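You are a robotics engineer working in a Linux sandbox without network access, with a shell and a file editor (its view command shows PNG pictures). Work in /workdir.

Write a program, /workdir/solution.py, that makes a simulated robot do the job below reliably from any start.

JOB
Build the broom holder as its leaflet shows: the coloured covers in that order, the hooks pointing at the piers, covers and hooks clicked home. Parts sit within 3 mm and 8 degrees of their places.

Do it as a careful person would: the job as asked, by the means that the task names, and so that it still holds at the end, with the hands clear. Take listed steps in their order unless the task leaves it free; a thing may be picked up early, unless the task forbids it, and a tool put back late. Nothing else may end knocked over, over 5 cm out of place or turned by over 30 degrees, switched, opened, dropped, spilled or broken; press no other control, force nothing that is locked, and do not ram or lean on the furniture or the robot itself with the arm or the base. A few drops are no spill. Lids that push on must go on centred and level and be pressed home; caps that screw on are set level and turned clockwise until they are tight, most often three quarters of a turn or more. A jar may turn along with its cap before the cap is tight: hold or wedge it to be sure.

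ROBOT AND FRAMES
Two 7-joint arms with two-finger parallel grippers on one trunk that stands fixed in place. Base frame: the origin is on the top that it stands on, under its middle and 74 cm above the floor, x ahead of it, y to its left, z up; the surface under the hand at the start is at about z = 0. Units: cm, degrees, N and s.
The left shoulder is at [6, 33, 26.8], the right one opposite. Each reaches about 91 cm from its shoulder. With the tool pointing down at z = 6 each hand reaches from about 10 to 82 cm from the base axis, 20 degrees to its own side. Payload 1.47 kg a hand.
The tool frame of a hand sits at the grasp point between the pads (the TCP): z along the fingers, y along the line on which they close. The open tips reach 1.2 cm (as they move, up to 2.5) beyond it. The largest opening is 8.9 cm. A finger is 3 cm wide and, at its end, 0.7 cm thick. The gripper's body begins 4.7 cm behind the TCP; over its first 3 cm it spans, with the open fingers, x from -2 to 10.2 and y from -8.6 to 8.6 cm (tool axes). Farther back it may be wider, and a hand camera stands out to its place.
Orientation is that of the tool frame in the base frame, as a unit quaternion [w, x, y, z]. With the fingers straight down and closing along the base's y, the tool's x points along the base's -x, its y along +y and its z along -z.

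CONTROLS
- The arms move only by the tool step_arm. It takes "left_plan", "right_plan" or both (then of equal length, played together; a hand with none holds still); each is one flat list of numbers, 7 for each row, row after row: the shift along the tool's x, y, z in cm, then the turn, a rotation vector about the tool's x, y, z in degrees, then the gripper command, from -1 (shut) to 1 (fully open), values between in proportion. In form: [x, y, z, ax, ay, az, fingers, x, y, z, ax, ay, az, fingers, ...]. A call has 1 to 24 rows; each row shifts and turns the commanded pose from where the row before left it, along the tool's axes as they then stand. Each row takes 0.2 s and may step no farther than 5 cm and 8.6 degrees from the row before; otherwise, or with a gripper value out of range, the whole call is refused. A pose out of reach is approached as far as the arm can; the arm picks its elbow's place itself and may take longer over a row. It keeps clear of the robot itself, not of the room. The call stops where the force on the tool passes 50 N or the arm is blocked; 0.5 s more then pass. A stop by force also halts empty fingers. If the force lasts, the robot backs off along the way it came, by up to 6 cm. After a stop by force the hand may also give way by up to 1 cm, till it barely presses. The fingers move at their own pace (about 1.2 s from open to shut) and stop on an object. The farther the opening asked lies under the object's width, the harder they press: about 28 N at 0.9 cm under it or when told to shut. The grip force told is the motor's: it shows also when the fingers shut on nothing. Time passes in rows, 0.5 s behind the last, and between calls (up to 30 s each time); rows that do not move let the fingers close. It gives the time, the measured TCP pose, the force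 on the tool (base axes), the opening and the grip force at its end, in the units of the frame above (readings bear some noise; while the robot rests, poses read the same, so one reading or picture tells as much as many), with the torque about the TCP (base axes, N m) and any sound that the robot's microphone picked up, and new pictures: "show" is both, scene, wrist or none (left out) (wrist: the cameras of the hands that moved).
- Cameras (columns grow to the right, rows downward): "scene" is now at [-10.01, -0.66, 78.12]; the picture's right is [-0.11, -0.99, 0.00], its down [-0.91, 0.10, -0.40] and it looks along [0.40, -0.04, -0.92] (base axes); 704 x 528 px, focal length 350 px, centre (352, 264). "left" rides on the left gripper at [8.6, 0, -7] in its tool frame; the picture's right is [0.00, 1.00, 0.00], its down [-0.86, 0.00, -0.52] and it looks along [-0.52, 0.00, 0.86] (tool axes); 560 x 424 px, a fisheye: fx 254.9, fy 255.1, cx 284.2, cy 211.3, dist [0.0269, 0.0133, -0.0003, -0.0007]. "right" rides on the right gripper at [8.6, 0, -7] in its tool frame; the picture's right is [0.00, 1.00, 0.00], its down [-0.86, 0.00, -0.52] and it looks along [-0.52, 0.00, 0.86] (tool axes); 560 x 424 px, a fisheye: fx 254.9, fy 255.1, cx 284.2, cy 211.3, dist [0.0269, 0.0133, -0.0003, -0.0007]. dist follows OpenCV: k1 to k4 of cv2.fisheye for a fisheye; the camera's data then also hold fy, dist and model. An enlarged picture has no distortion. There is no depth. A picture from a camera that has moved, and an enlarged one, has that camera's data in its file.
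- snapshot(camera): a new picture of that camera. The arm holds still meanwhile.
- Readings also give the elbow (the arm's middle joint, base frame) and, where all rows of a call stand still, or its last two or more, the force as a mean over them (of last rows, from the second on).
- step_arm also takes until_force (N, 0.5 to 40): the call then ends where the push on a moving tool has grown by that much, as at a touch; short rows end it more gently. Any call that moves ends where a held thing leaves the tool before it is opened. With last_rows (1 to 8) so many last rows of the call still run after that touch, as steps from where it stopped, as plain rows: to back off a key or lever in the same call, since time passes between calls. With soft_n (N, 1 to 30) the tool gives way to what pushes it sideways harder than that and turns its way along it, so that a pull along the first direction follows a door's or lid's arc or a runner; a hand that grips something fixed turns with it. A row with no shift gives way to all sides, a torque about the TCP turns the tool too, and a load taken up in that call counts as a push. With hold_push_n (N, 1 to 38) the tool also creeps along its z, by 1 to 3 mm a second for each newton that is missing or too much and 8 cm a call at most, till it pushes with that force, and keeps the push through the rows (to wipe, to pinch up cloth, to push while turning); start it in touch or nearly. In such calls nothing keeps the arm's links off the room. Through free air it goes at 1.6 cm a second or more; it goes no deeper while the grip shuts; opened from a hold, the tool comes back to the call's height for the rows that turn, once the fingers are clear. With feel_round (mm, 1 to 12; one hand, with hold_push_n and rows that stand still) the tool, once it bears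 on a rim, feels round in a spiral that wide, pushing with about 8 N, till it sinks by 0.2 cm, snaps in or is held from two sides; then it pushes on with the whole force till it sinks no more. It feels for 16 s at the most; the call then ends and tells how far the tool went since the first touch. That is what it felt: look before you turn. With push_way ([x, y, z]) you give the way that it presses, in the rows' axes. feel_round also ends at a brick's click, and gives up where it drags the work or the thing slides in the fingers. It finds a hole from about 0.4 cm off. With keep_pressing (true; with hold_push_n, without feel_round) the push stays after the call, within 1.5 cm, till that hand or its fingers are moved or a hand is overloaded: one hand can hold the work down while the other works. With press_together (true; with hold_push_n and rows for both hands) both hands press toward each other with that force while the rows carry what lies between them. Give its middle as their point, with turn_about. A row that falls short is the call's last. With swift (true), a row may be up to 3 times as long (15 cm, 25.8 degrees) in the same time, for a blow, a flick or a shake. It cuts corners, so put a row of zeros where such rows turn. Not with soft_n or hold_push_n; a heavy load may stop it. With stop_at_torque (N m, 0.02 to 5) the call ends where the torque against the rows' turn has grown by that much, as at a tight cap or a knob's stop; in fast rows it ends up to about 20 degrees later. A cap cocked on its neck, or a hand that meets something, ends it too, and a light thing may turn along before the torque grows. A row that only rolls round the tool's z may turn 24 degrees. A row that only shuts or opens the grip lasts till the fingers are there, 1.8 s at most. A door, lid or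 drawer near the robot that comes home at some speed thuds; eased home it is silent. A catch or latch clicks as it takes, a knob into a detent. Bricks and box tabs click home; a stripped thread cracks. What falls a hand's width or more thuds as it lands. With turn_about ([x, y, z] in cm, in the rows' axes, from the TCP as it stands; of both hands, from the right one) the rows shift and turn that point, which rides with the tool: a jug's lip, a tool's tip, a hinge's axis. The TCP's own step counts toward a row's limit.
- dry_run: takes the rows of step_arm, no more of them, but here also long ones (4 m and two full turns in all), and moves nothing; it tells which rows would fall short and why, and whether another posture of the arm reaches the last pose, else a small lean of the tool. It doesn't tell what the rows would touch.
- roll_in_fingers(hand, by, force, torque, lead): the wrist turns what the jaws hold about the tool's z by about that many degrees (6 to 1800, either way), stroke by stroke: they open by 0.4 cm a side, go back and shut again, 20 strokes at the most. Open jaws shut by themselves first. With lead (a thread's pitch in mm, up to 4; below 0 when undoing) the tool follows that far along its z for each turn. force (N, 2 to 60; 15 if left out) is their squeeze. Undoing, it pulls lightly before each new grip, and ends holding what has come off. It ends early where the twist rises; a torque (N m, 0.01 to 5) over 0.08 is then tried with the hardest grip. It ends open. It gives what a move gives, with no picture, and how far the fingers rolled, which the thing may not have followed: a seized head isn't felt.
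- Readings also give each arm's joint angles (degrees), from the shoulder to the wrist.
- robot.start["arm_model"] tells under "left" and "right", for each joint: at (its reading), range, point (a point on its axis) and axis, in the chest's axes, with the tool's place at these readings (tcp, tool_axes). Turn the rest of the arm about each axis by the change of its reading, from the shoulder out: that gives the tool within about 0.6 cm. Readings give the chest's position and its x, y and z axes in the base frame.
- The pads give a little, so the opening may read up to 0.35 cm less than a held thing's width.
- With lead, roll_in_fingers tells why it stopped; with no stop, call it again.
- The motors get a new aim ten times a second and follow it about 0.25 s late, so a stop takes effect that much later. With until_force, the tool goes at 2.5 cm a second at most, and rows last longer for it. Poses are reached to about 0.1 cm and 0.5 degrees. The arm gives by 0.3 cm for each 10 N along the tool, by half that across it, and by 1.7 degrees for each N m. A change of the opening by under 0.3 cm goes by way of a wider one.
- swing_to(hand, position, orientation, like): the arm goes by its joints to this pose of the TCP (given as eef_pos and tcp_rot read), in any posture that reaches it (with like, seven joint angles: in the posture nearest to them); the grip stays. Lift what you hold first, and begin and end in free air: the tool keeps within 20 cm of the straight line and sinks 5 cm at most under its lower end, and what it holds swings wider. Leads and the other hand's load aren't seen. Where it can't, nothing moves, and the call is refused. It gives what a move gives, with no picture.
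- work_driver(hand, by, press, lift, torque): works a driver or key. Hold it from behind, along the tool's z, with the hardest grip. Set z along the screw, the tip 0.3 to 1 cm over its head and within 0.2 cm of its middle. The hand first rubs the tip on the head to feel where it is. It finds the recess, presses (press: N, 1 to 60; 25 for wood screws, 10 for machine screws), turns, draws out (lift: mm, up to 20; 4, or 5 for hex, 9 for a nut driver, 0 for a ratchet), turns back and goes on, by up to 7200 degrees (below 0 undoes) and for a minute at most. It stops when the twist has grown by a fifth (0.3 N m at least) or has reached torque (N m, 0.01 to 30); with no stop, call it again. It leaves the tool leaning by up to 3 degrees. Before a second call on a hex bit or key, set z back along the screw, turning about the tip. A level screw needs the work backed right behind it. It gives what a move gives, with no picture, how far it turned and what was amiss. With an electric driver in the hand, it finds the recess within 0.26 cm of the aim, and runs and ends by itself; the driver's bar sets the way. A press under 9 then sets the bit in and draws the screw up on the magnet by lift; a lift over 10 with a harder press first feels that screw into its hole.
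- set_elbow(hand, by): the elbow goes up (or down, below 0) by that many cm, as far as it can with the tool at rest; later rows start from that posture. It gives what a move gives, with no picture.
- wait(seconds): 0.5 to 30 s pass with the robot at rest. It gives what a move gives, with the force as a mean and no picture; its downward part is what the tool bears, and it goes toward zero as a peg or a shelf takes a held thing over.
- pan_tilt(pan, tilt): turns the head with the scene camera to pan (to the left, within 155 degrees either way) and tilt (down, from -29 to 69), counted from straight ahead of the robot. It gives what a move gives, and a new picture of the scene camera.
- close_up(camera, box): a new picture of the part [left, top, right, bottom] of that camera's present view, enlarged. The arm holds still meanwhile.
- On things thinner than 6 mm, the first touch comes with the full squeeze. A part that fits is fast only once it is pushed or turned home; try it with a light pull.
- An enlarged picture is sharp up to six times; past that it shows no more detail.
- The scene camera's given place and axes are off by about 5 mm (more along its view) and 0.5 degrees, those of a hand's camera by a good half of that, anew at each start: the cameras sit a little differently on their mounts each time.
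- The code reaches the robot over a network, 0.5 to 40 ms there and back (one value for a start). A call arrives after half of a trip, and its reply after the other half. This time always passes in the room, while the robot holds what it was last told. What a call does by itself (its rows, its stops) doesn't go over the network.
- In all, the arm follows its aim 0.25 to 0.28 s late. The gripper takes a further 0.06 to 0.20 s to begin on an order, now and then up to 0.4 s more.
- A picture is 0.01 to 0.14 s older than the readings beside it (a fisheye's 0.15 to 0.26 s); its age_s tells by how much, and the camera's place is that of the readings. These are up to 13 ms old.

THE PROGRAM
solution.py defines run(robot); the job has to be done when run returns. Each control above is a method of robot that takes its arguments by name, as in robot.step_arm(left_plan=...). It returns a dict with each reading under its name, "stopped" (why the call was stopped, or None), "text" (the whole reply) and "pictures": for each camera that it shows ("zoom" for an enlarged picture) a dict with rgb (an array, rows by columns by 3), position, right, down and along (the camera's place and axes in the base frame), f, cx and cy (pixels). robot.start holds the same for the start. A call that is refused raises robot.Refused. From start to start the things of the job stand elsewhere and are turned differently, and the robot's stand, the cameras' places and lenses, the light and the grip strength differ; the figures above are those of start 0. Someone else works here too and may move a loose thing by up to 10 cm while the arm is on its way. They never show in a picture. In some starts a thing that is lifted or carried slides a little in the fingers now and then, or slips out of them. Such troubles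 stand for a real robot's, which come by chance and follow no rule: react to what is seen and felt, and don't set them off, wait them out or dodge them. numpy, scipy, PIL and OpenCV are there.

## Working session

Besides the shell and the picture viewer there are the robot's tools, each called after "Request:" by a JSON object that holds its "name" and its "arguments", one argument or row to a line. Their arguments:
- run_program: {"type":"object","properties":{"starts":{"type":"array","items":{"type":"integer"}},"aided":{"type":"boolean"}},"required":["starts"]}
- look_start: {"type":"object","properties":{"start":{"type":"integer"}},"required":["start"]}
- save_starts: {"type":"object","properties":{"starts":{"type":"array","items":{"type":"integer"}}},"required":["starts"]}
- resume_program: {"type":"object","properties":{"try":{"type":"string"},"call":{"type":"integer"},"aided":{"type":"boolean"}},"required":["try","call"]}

Start 0 reads:
t: 0.0
left_eef_pos: [46.25, -1.62, 30.73]
left_tcp_rot: [0.0, 0.0, 1.0, 0.0]
left_contact_force: [0.2, -0.6, 0.3]
left_ft_torque: [-0.04, 0.02, 0.0]
left_grip_width: 8.87
left_gripper_force: 0.0
left_joint angles: [31.2, 10.5, 10.7, 91.3, -2.0, 78.5, -137.9]
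left_elbow: [14.37, 26.68, 54.46]
right_eef_pos: [22.03, -69.71, 35.33]
right_tcp_rot: [0.0, 0.0, 1.0, 0.0]
right_contact_force: [0.0, 0.4, -0.2]
right_ft_torque: [-0.02, -0.04, 0.02]
right_grip_width: 8.87
right_gripper_force: 0.1
right_joint angles: [-63.7, -15.0, -2.4, 112.0, -0.6, 83.0, 114.1]
right_elbow: [4.69, -31.06, 56.31]
chest position: [0.01, 0.01, 26.8]
chest axes: [[1.0, 0.0004, 0.0], [-0.0004, 1.0, 0.0], [0.0, 0.0, 1.0]]
head pan, tilt: [-6.2, 66.4]
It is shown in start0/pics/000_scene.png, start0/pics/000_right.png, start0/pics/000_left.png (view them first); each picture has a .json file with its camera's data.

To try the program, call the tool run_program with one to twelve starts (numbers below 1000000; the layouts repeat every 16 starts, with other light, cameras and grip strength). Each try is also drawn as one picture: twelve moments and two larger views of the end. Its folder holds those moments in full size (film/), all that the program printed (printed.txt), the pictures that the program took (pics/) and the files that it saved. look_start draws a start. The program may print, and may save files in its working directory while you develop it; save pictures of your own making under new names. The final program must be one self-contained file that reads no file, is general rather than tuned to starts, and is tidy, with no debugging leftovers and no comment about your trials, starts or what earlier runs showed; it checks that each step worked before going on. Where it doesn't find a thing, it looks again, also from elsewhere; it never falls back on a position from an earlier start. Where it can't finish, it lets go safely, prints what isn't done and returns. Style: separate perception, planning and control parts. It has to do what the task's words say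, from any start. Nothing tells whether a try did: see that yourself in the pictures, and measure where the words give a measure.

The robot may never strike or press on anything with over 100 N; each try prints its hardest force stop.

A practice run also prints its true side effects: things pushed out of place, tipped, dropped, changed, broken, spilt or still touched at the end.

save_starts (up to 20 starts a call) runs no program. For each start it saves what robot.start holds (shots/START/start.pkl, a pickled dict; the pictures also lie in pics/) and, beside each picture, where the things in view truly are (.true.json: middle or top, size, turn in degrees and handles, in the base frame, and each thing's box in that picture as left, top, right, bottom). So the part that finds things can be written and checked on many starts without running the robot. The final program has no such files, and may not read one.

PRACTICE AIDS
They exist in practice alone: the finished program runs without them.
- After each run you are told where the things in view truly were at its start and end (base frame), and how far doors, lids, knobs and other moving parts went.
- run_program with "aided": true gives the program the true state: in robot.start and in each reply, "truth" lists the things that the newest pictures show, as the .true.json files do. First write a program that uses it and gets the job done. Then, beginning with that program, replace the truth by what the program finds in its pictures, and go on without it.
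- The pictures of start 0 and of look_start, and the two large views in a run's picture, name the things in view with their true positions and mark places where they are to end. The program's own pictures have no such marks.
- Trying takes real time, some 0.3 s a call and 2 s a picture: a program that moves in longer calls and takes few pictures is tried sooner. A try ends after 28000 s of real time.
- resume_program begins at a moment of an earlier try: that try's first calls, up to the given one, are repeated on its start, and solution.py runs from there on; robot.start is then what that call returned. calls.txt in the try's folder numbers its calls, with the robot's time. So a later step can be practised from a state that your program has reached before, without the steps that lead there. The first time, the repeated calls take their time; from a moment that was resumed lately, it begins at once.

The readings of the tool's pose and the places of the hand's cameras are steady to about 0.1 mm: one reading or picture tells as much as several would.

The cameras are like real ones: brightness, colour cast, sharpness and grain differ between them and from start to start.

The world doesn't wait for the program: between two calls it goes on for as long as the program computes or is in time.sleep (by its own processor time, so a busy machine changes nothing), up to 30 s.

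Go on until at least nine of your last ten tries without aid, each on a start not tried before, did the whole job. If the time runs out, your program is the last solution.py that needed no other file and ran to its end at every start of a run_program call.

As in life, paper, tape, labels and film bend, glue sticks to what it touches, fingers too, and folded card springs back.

```bash
cd /workdir; ls -laR . | head -50; cat start0/pics/*.json; nproc; free -g
```

```text
.:
total 16
drwxr-xr-x  4 agent agent 4096 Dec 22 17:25 .
drwxr-xr-x 22 root  root  4096 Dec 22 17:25 ..
drwxr-xr-x  2 agent agent 4096 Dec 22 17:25 pics
drwxr-xr-x  3 agent agent 4096 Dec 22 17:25 start0

./pics:
total 8
drwxr-xr-x 2 agent agent 4096 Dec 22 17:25 .
drwxr-xr-x 4 agent agent 4096 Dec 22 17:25 ..

./start0:
total 12
drwxr-xr-x 3 agent agent 4096 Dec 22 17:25 .
drwxr-xr-x 4 agent agent 4096 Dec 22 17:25 ..
drwxr-xr-x 2 agent agent 4096 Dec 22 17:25 pics

./start0/pics:
total 1068
drwxr-xr-x 2 agent agent   4096 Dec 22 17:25 .
drwxr-xr-x 3 agent agent   4096 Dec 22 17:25 ..
-rw-r--r-- 1 agent agent    271 Jan  1  1970 000_left.json
-rw-r--r-- 1 agent agent 313037 Jan  1  1970 000_left.png
-rw-r--r-- 1 agent agent    271 Jan  1  1970 000_right.json
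-rw-r--r-- 1 agent agent 277225 Jan  1  1970 000_right.png
-rw-r--r-- 1 agent agent    197 Jan  1  1970 000_scene.json
-rw-r--r-- 1 agent agent 478740 Jan  1  1970 000_scene.png
{"position": [37.56, -1.56, 37.75], "right": [-0.0009, 1.0, -0.0012], "down": [0.8556, 0.0013, 0.5176], "along": [0.5176, -0.0005, -0.8556], "f": 254.9, "cx": 284.2, "cy": 211.3, "fy": 255.1, "dist": [0.0269, 0.0133, -0.0003, -0.0007], "model": "fisheye", "age_s": 0.221}{"position": [13.33, -69.73, 42.33], "right": [-0.0003, 1.0, -0.0013], "down": [0.8558, 0.0009, 0.5172], "along": [0.5172, -0.001, -0.8558], "f": 254.9, "cx": 284.2, "cy": 211.3, "fy": 255.1, "dist": [0.0269, 0.0133, -0.0003, -0.0007], "model": "fisheye", "age_s": 0.194}{"position": [-10.01, -0.66, 78.12], "right": [-0.1079, -0.9942, 0.0], "down": [-0.9113, 0.0989, -0.3996], "along": [0.3973, -0.0431, -0.9167], "f": 350.0, "cx": 352.0, "cy": 264.0, "age_s": 0.117}2
               total        used        free      shared  buff/cache   available
Mem:               3           0           3           0           0           3
Swap:              0           0           0
```

View /workdir/start0/pics/000_scene.png

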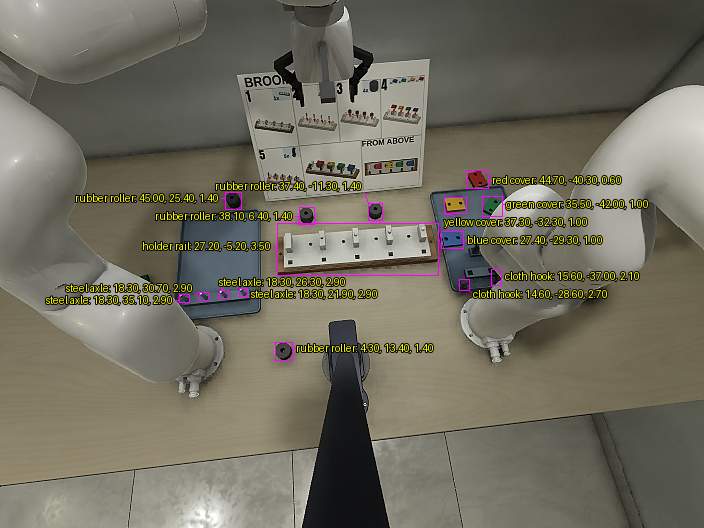

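View /workdir/start0/pics/000_left.png

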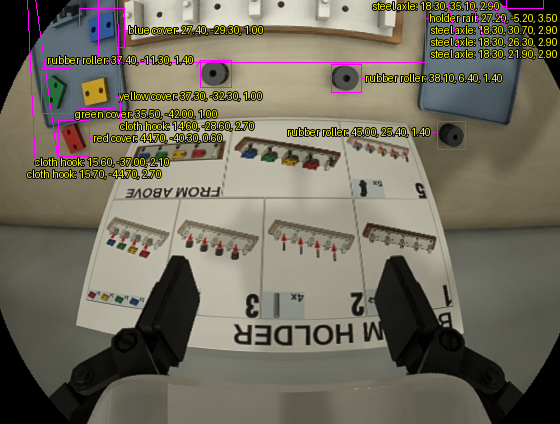

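View /workdir/start0/pics/000_right.png

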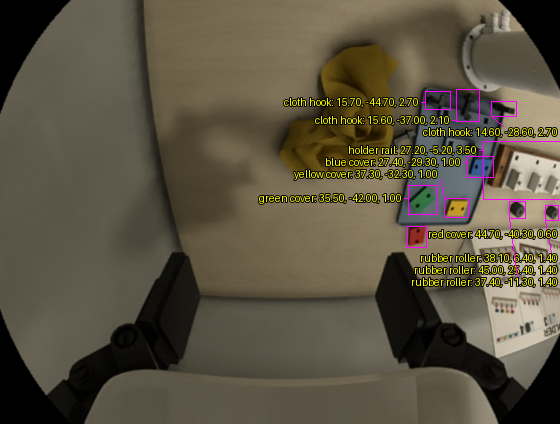

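Request:
{"name": "save_starts", "arguments": {
  "starts": [0,1,2,3,4,5,6,7,8,9,10,11,12,13,14,15]
}}

```text
shots/0: start.pkl, pics/000_scene.true.json, pics/000_right.true.json, pics/000_left.true.json
shots/1: start.pkl, pics/000_scene.true.json, pics/000_right.true.json, pics/000_left.true.json
shots/2: start.pkl, pics/000_scene.true.json, pics/000_right.true.json, pics/000_left.true.json
shots/3: start.pkl, pics/000_scene.true.json, pics/000_right.true.json, pics/000_left.true.json
shots/4: start.pkl, pics/000_scene.true.json, pics/000_right.true.json, pics/000_left.true.json
shots/5: start.pkl, pics/000_scene.true.json, pics/000_right.true.json, pics/000_left.true.json
shots/6: start.pkl, pics/000_scene.true.json, pics/000_right.true.json, pics/000_left.true.json
shots/7: start.pkl, pics/000_scene.true.json, pics/000_right.true.json, pics/000_left.true.json
shots/8: start.pkl, pics/000_scene.true.json, pics/000_right.true.json, pics/000_left.true.json
shots/9: start.pkl, pics/000_scene.true.json, pics/000_right.true.json, pics/000_left.true.json
shots/10: start.pkl, pics/000_scene.true.json, pics/000_right.true.json, pics/000_left.true.json
shots/11: start.pkl, pics/000_scene.true.json, pics/000_right.true.json, pics/000_left.true.json
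shots/12: start.pkl, pics/000_scene.true.json, pics/000_right.true.json, pics/000_left.true.json
shots/13: start.pkl, pics/000_scene.true.json, pics/000_right.true.json, pics/000_left.true.json
shots/14: start.pkl, pics/000_scene.true.json, pics/000_right.true.json, pics/000_left.true.json
shots/15: start.pkl, pics/000_scene.true.json, pics/000_right.true.json, pics/000_left.true.json
```

```bash
cd /workdir; ls -R shots/0; cat shots/0/pics/000_scene.true.json; echo; python3 -c "
import pickle
d=pickle.load(open('shots/0/start.pkl','rb'))
for k,v in d.items():
    if k=='pictures':
        for c,p in v.items(): print(c,{a:(b.shape if hasattr(b,'shape') and a=='rgb' else b) for a,b in p.items()})
    else: print(k,v)
"; python3 -c "import cv2,scipy,numpy,sys;print(cv2.__version__,scipy.__version__,numpy.__version__,sys.version)"; pip list 2>/dev/null
```

```text
shots/0:
pics
start.pkl

shots/0/pics:
000_left.json
000_left.png
000_left.true.json
000_right.json
000_right.png
000_right.true.json
000_scene.json
000_scene.png
000_scene.true.json
{"time_s": 0.0, "things": [{"name": "holder rail", "centre": [27.2, -5.2, 3.5], "size": [39.0, 9.6, 6.9], "yaw": -91.0, "tilt": 0, "foot_top_z": [0.0, 6.9], "box": [277, 223, 438, 275]}, {"name": "steel axle", "centre": [18.3, 35.1, 2.9], "size": [0.8, 0.8, 4.9], "yaw": -90.0, "tilt": 0, "foot_top_z": [0.4, 5.3], "box": [179, 294, 189, 302]}, {"name": "rubber roller", "centre": [4.3, 13.4, 1.4], "size": [3.3, 3.3, 2.7], "yaw": 140.0, "tilt": 0, "foot_top_z": [0.0, 2.7], "box": [275, 342, 292, 360]}, {"name": "steel axle", "centre": [18.3, 30.7, 2.9], "size": [0.8, 0.8, 4.9], "yaw": -90.0, "tilt": 0, "foot_top_z": [0.4, 5.3], "box": [199, 292, 208, 300]}, {"name": "rubber roller", "centre": [38.1, 6.4, 1.4], "size": [3.3, 3.3, 2.7],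 "yaw": 0.0, "tilt": 0, "foot_top_z": [0.0, 2.7], "box": [299, 207, 314, 224]}, {"name": "steel axle", "centre": [18.3, 26.3, 2.9], "size": [0.8, 0.8, 4.9], "yaw": -90.0, "tilt": 0, "foot_top_z": [0.4, 5.3], "box": [219, 290, 228, 298]}, {"name": "rubber roller", "centre": [45.0, 25.4, 1.4], "size": [3.3, 3.3, 2.7], "yaw": 67.0, "tilt": 0, "foot_top_z": [0.0, 2.7], "box": [225, 192, 241, 209]}, {"name": "steel axle", "centre": [18.3, 21.9, 2.9], "size": [0.8, 0.8, 4.9], "yaw": -90.0, "tilt": 0, "foot_top_z": [0.4, 5.3], "box": [239, 288, 247, 296]}, {"name": "rubber roller", "centre": [37.4, -11.3, 1.4], "size": [3.3, 3.3, 2.7], "yaw": -148.0, "tilt": 0, "foot_top_z": [0.0, 2.7], "box": [368, 203, 382, 220]}, {"name": "red cover", "centre": [44.7, -40.3, 0.6], "size": [4.8, 3.8, 1.1], "yaw": -168.0, "tilt": 0, "foot_top_z": [0.0, 1.1], "box": [467, 170, 488, 188]}, {"name": "yellow cover", "centre": [37.3, -32.3, 1.0], "size": [4.8, 3.8, 1.1], "yaw": -90.0, "tilt": 0, "foot_top_z": [0.4, 1.5], "box": [444, 197, 466, 213]}, {"name": "green cover", "centre": [35.5, -42.0, 1.0], "size": [4.8, 3.8, 1.1], "yaw": 140.0, "tilt": 0, "foot_top_z": [0.4, 1.5], "box": [482, 196, 502, 216]}, {"name": "blue cover", "centre": [27.4, -29.3, 1.0], "size": [4.8, 3.8, 1.1], "yaw": -90.0, "tilt": 0, "foot_top_z": [0.4, 1.5], "box": [441, 231, 463, 248]}, {"name": "cloth hook", "centre": [14.6, -28.6, 2.7], "size": [1.6, 2.3, 4.5], "yaw": 1.0, "tilt": 0, "foot_top_z": [0.4, 4.9], "box": [459, 279, 469, 290]}, {"name": "cloth hook", "centre": [15.6, -37.0, 2.1], "size": [1.6, 2.3, 4.5], "yaw": 0.0, "tilt": 84, "foot_top_z": [1.0, 3.1], "box": [491, 269, 501, 285]}, {"name": "cloth hook", "centre": [15.7, -44.7, 2.7], "size": [1.6, 2.3, 4.5], "yaw": 75.0, "tilt": 0, "foot_top_z": [0.4, 4.9]}]}
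stopped None
text t: 0.0
left_eef_pos: [46.25, -1.62, 30.73]
left_tcp_rot: [0.0, 0.0, 1.0, 0.0]
left_contact_force: [0.2, -0.6, 0.3]
left_ft_torque: [-0.04, 0.02, 0.0]
left_grip_width: 8.87
left_gripper_force: 0.0
left_joint angles: [31.2, 10.5, 10.7, 91.3, -2.0, 78.5, -137.9]
left_elbow: [14.37, 26.68, 54.46]
right_eef_pos: [22.03, -69.71, 35.33]
right_tcp_rot: [0.0, 0.0, 1.0, 0.0]
right_contact_force: [0.0, 0.4, -0.2]
right_ft_torque: [-0.02, -0.04, 0.02]
right_grip_width: 8.87
right_gripper_force: 0.1
right_joint angles: [-63.7, -15.0, -2.4, 112.0, -0.6, 83.0, 114.1]
right_elbow: [4.69, -31.06, 56.31]
chest position: [0.01, 0.01, 26.8]
chest axes: [[1.0, 0.0004, 0.0], [-0.0004, 1.0, 0.0], [0.0, 0.0, 1.0]]
head pan, tilt: [-6.2, 66.4]
t 0.0
left_eef_pos [46.25, -1.62, 30.73]
left_tcp_rot [0.0, 0.0, 1.0, 0.0]
left_contact_force [0.2, -0.6, 0.3]
left_ft_torque [-0.04, 0.02, 0.0]
left_grip_width 8.87
left_gripper_force 0.0
left_joint angles [31.2, 10.5, 10.7, 91.3, -2.0, 78.5, -137.9]
left_elbow [14.37, 26.68, 54.46]
right_eef_pos [22.03, -69.71, 35.33]
right_tcp_rot [0.0, 0.0, 1.0, 0.0]
right_contact_force [0.0, 0.4, -0.2]
right_ft_torque [-0.02, -0.04, 0.02]
right_grip_width 8.87
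right_gripper_force 0.1
right_joint angles [-63.7, -15.0, -2.4, 112.0, -0.6, 83.0, 114.1]
right_elbow [4.69, -31.06, 56.31]
chest position [0.01, 0.01, 26.8]
chest axes [[1.0, 0.0004, 0.0], [-0.0004, 1.0, 0.0], [0.0, 0.0, 1.0]]
head pan, tilt [-6.2, 66.4]
scene {'position': array([-10.01,  -0.66,  78.12]), 'right': array([-0.1079, -0.9942,  0.    ]), 'down': array([-0.9113,  0.0989, -0.3996]), 'along': array([ 0.3973, -0.0431, -0.9167]), 'f': 350.0, 'cx': 352.0, 'cy': 264.0, 'age_s': 0.117, 'rgb': (528, 704, 3)}
right {'position': array([ 13.33, -69.73,  42.33]), 'right': array([-3.0e-04,  1.0e+00, -1.3e-03]), 'down': array([0.8558, 0.0009, 0.5172]), 'along': array([ 0.5172, -0.001 , -0.8558]), 'f': 254.9, 'cx': 284.2, 'cy': 211.3, 'fy': 255.1, 'dist': array([ 0.0269,  0.0133, -0.0003, -0.0007]), 'model': 'fisheye', 'age_s': 0.194, 'rgb': (424, 560, 3)}
left {'position': array([37.56, -1.56, 37.75]), 'right': array([-9.0e-04,  1.0e+00, -1.2e-03]), 'down': array([0.8556, 0.0013, 0.5176]), 'along': array([ 5.176e-01, -5.000e-04, -8.556e-01]), 'f': 254.9, 'cx': 284.2, 'cy': 211.3, 'fy': 255.1, 'dist': array([ 0.0269,  0.0133, -0.0003, -0.0007]), 'model': 'fisheye', 'age_s': 0.221, 'rgb': (424, 560, 3)}
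arm_model {'left': {'at': [31.22, 10.45, 10.66, 91.25, -1.96, 78.48, -137.88], 'range': [[-175.0, 175.0], [-116.0, 118.0], [-175.0, 175.0], [-3.0, 181.0], [-175.0, 175.0], [-95.0, 178.0], [-175.0, 175.0]], 'point': [[6.0, 33.0, 0.0], [6.0, 33.0, 0.0], [10.55, 30.24, 28.82], [14.38, 26.78, 27.88], [40.61, 3.45, 28.63], [40.61, 3.45, 28.63], [46.25, -1.65, 18.93]], 'axis': [[0.0, 0.0, -1.0], [0.5183, 0.8552, 0.0], [-0.1552, 0.094, -0.9834], [0.6649, 0.7462, -0.0336], [-0.727, 0.6569, 0.1998], [0.6704, 0.742, 0.0], [0.0, 0.0, 1.0]], 'slides': [False, False, False, False, False, False, False], 'tcp': [46.25, -1.65, 3.95], 'tool_axes': [[-1.0, -0.0004, 0.0], [-0.0004, 1.0, 0.0], [0.0, 0.0, -1.0]]}, 'right': {'at': [-63.67, -14.97, -2.39, 111.96, -0.62, 83.0, 114.11], 'range': [[-175.0, 175.0], [-116.0, 118.0], [-175.0, 175.0], [-3.0, 181.0], [-175.0, 175.0], [-95.0, 178.0], [-175.0, 175.0]], 'point': [[6.0, -33.0, 0.0], [6.0, -33.0, 0.0], [2.64, -26.22, 28.31], [4.69, -30.85, 29.66], [18.89, -62.78, 33.18], [18.89, -62.78, 33.18], [21.99, -69.72, 23.48]], 'axis': [[0.0, 0.0, 1.0], [0.8962, 0.4436, 0.0], [-0.1146, 0.2315, 0.9661], [0.9133, 0.4072, 0.0108], [0.4054, -0.906, -0.1219], [0.9128, 0.4084, 0.0], [0.0, 0.0, -1.0]], 'slides': [False, False, False, False, False, False, False], 'tcp': [21.99, -69.72, 8.5], 'tool_axes': [[-1.0, 0.0, 0.0], [0.0, 1.0, 0.0], [0.0, 0.0, -1.0]]}}
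4.12.0 1.16.1 2.3.5 3.13.15 (main, Aug  5 2026, 12:25:43) [GCC 15.3.0]
```

```bash
cd /workdir; cat > mont.py <<'E'
import pickle,cv2,numpy as np,sys
ims=[]
for s in range(16):
    d=pickle.load(open(f'shots/{s}/start.pkl','rb'))
    im=d['scene']['rgb'][:,:,::-1].copy()
    cv2.putText(im,str(s),(10,500),0,1,(0,0,255),2)
    ims.append(im)
    print(s,d['left_eef_pos'],d['right_eef_pos'],d['left_tcp_rot'],d['right_tcp_rot'],d['head pan, tilt'],d['scene']['position'],d['chest position'],d['arm_model']['left']['point'][0])
for k in range(4):
    a=ims[4*k:4*k+4]
    cv2.imwrite(f'pics/m{k}.png',np.vstack([np.hstack(a[:2]),np.hstack(a[2:])]))
E
python3 mont.py
```

```text
Traceback (most recent call last):
  File "/workdir/mont.py", line 5, in <module>
    im=d['scene']['rgb'][:,:,::-1].copy()
       ~^^^^^^^^^
KeyError: 'scene'
```

View /workdir/pics/m0.png

```text
The path /workdir/pics/m0.png does not exist. Please provide a valid path.
```

View /workdir/pics/m1.png

```text
The path /workdir/pics/m1.png does not exist. Please provide a valid path.
```

View /workdir/pics/m2.png

```text
The path /workdir/pics/m2.png does not exist. Please provide a valid path.
```

View /workdir/pics/m3.png

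```text
The path /workdir/pics/m3.png does not exist. Please provide a valid path.
```

```bash
cd /workdir; sed -i "s/d\['scene'\]/d['pictures']['scene']/g" mont.py; python3 mont.py
```

```text
0 [46.25, -1.62, 30.73] [22.03, -69.71, 35.33] [0.0, 0.0, 1.0, 0.0] [0.0, 0.0, 1.0, 0.0] [-6.2, 66.4] [-10.01  -0.66  78.12] [0.01, 0.01, 26.8] [6.0, 33.0, 0.0]Traceback (most recent call last):
  File "/workdir/mont.py", line 8, in <module>
    print(s,d['left_eef_pos'],d['right_eef_pos'],d['left_tcp_rot'],d['right_tcp_rot'],d['head pan, tilt'],d['pictures']['scene']['position'],d['chest position'],d['arm_model']['left']['point'][0])
                                                                                      ~^^^^^^^^^^^^^^^^^^
KeyError: 'head pan, tilt'
```

View /workdir/pics/m0.png

```text
The path /workdir/pics/m0.png does not exist. Please provide a valid path.
```

View /workdir/pics/m1.png

```text
The path /workdir/pics/m1.png does not exist. Please provide a valid path.
```

View /workdir/pics/m2.png

```text
The path /workdir/pics/m2.png does not exist. Please provide a valid path.
```

View /workdir/pics/m3.png

```text
The path /workdir/pics/m3.png does not exist. Please provide a valid path.
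```

```bash
cd /workdir; sed -i "s/d\['head pan, tilt'\]/d.get('head pan, tilt')/g" mont.py; python3 mont.py; python3 -c "
import pickle
print(pickle.load(open('shots/1/start.pkl','rb'))['text'])"
```

```text
0 [46.25, -1.62, 30.73] [22.03, -69.71, 35.33] [0.0, 0.0, 1.0, 0.0] [0.0, 0.0, 1.0, 0.0] [-6.2, 66.4] [-10.01  -0.66  78.12] [0.01, 0.01, 26.8] [6.0, 33.0, 0.0]
1 [37.21, 12.22, 31.32] [43.15, -16.77, 27.63] [0.0, 0.0, 1.0, 0.0] [0.0, 0.0, 1.0, 0.0] None [ -4.62 -27.92 109.05] [-0.01, 0.02, 26.8] [6.0, 33.0, 0.0]
2 [38.57, -6.77, 35.25] [18.66, -70.98, 26.82] [0.0, 0.0, 1.0, 0.0] [0.0, 0.0, 1.0, 0.0] None [  4.86 -40.28 111.78] [-0.02, -0.02, 26.79] [6.0, 33.0, 0.0]
3 [40.22, 22.94, 27.72] [44.82, -11.51, 27.68] [0.001, -0.001, 1.0, 0.0] [0.0, 0.0, 1.0, 0.0] None [ 3.46 96.93 41.68] [-0.0, -0.01, 26.8] [6.0, 33.0, 0.0]
4 [36.81, 13.34, 30.75] [35.24, -17.09, 35.14] [0.0, 0.0, 1.0, 0.0] [0.0, 0.0, 1.0, 0.0] None [ -2.62  10.2  111.2 ] [-0.0, 0.0, 26.81] [6.0, 33.0, 0.0]
5 [45.65, 7.65, 24.97] [35.51, -29.64, 34.92] [0.0, 0.0, 1.0, 0.0] [0.0, 0.0, 1.0, 0.0] None [ 2.01 64.51 64.5 ] [-0.01, -0.0, 26.81] [6.0, 33.0, 0.0]
6 [45.12, 10.31, 28.28] [47.67, -39.89, 29.84] [0.0, 0.0, 1.0, 0.0] [0.0, 0.0, 1.0, 0.0] None [ -7.46   9.32 111.84] [0.0, -0.0, 26.79] [6.0, 33.0, 0.0]
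7 [46.27, -0.47, 32.81] [42.01, -48.39, 25.75] [0.0, 0.0, 1.0, 0.0] [0.0, 0.0, 1.0, 0.0] [-10.7, 62.0] [-9.51 -1.22 78.62] [0.0, 0.01, 26.78] [6.0, 33.0, 0.0]
8 [37.11, 12.51, 32.54] [56.14, -30.84, 25.09] [0.0, 0.0, 1.0, 0.0] [0.001, 0.0, 1.0, 0.0] None [  6.2   -9.44 109.17] [0.0, 0.01, 26.8] [6.0, 33.0, 0.0]
9 [38.86, 25.14, 34.45] [37.87, -9.97, 32.74] [0.0, 0.0, 1.0, 0.0] [0.0, 0.0, 1.0, 0.0] None [ -7.56  -6.59 111.47] [-0.01, -0.01, 26.8] [6.0, 33.0, 0.0]
10 [44.0, 14.29, 27.73] [40.04, -23.2, 31.41] [0.0, 0.0, 1.0, 0.0] [0.0, 0.0, 1.0, 0.0] None [-10.76  -9.91 106.57] [-0.0, 0.02, 26.82] [6.0, 33.0, 0.0]
11 [38.49, 7.22, 28.6] [37.41, -27.23, 35.72] [0.0, 0.0, 1.0, 0.0] [0.0, 0.0, 1.0, 0.0] None [ 4.05 74.22 69.87] [-0.0, 0.02, 26.81] [6.0, 33.0, 0.0]
12 [43.36, 16.22, 27.76] [37.09, -12.54, 31.64] [0.0, 0.0, 1.0, 0.0] [0.0, 0.0, 1.0, 0.0] None [16.66 79.36 68.74] [-0.01, 0.01, 26.81] [6.0, 33.0, 0.0]
13 [46.25, 2.03, 34.09] [36.01, -29.09, 34.69] [0.0, 0.0, 1.0, 0.0] [0.0, 0.0, 1.0, 0.0] None [  7.18 -13.99 108.21] [0.0, 0.01, 26.8] [6.0, 33.0, 0.0]
14 [40.19, 22.96, 32.53] [42.25, -18.86, 28.05] [0.0, 0.0, 1.0, 0.0] [0.0, 0.0, 1.0, 0.0] [12.6, 64.0] [-9.81  1.39 78.39] [0.0, 0.0, 26.81] [6.0, 33.0, 0.0]
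15 [37.3, 11.93, 35.3] [33.79, -19.78, 34.37] [0.0, 0.0, 1.0, 0.0] [0.0, 0.0, 1.0, 0.0] None [-90.22 177.82  56.11] [0.0, 0.01, 26.8] [6.0, 33.0, 0.0]
t: 0.0
left_eef_pos: [37.21, 12.22, 31.32]
left_tcp_rot: [0.0, 0.0, 1.0, 0.0]
left_contact_force: [0.3, 0.5, -0.1]
left_ft_torque: [0.04, 0.03, -0.01]
left_grip_width: 8.9
left_gripper_force: 0.1
left_joint angles: [45.7, -20.6, -10.0, 123.1, -3.6, 77.2, -142.9]
left_elbow: [2.76, 37.64, 56.1]
right_eef_pos: [43.15, -16.77, 27.63]
right_tcp_rot: [0.0, 0.0, 1.0, 0.0]
right_contact_force: [-0.2, 0.0, 0.1]
right_ft_torque: [0.02, -0.03, -0.04]
right_grip_width: 8.88
right_gripper_force: 0.0
right_joint angles: [78.6, -21.9, -47.7, 122.9, -16.8, 72.9, -141.9]
right_elbow: [8.26, -41.37, 55.52]
chest position: [-0.01, 0.02, 26.8]
chest axes: [[1.0, 0.0004, 0.0], [-0.0004, 1.0, 0.0], [0.0, 0.0, 1.0]]
```

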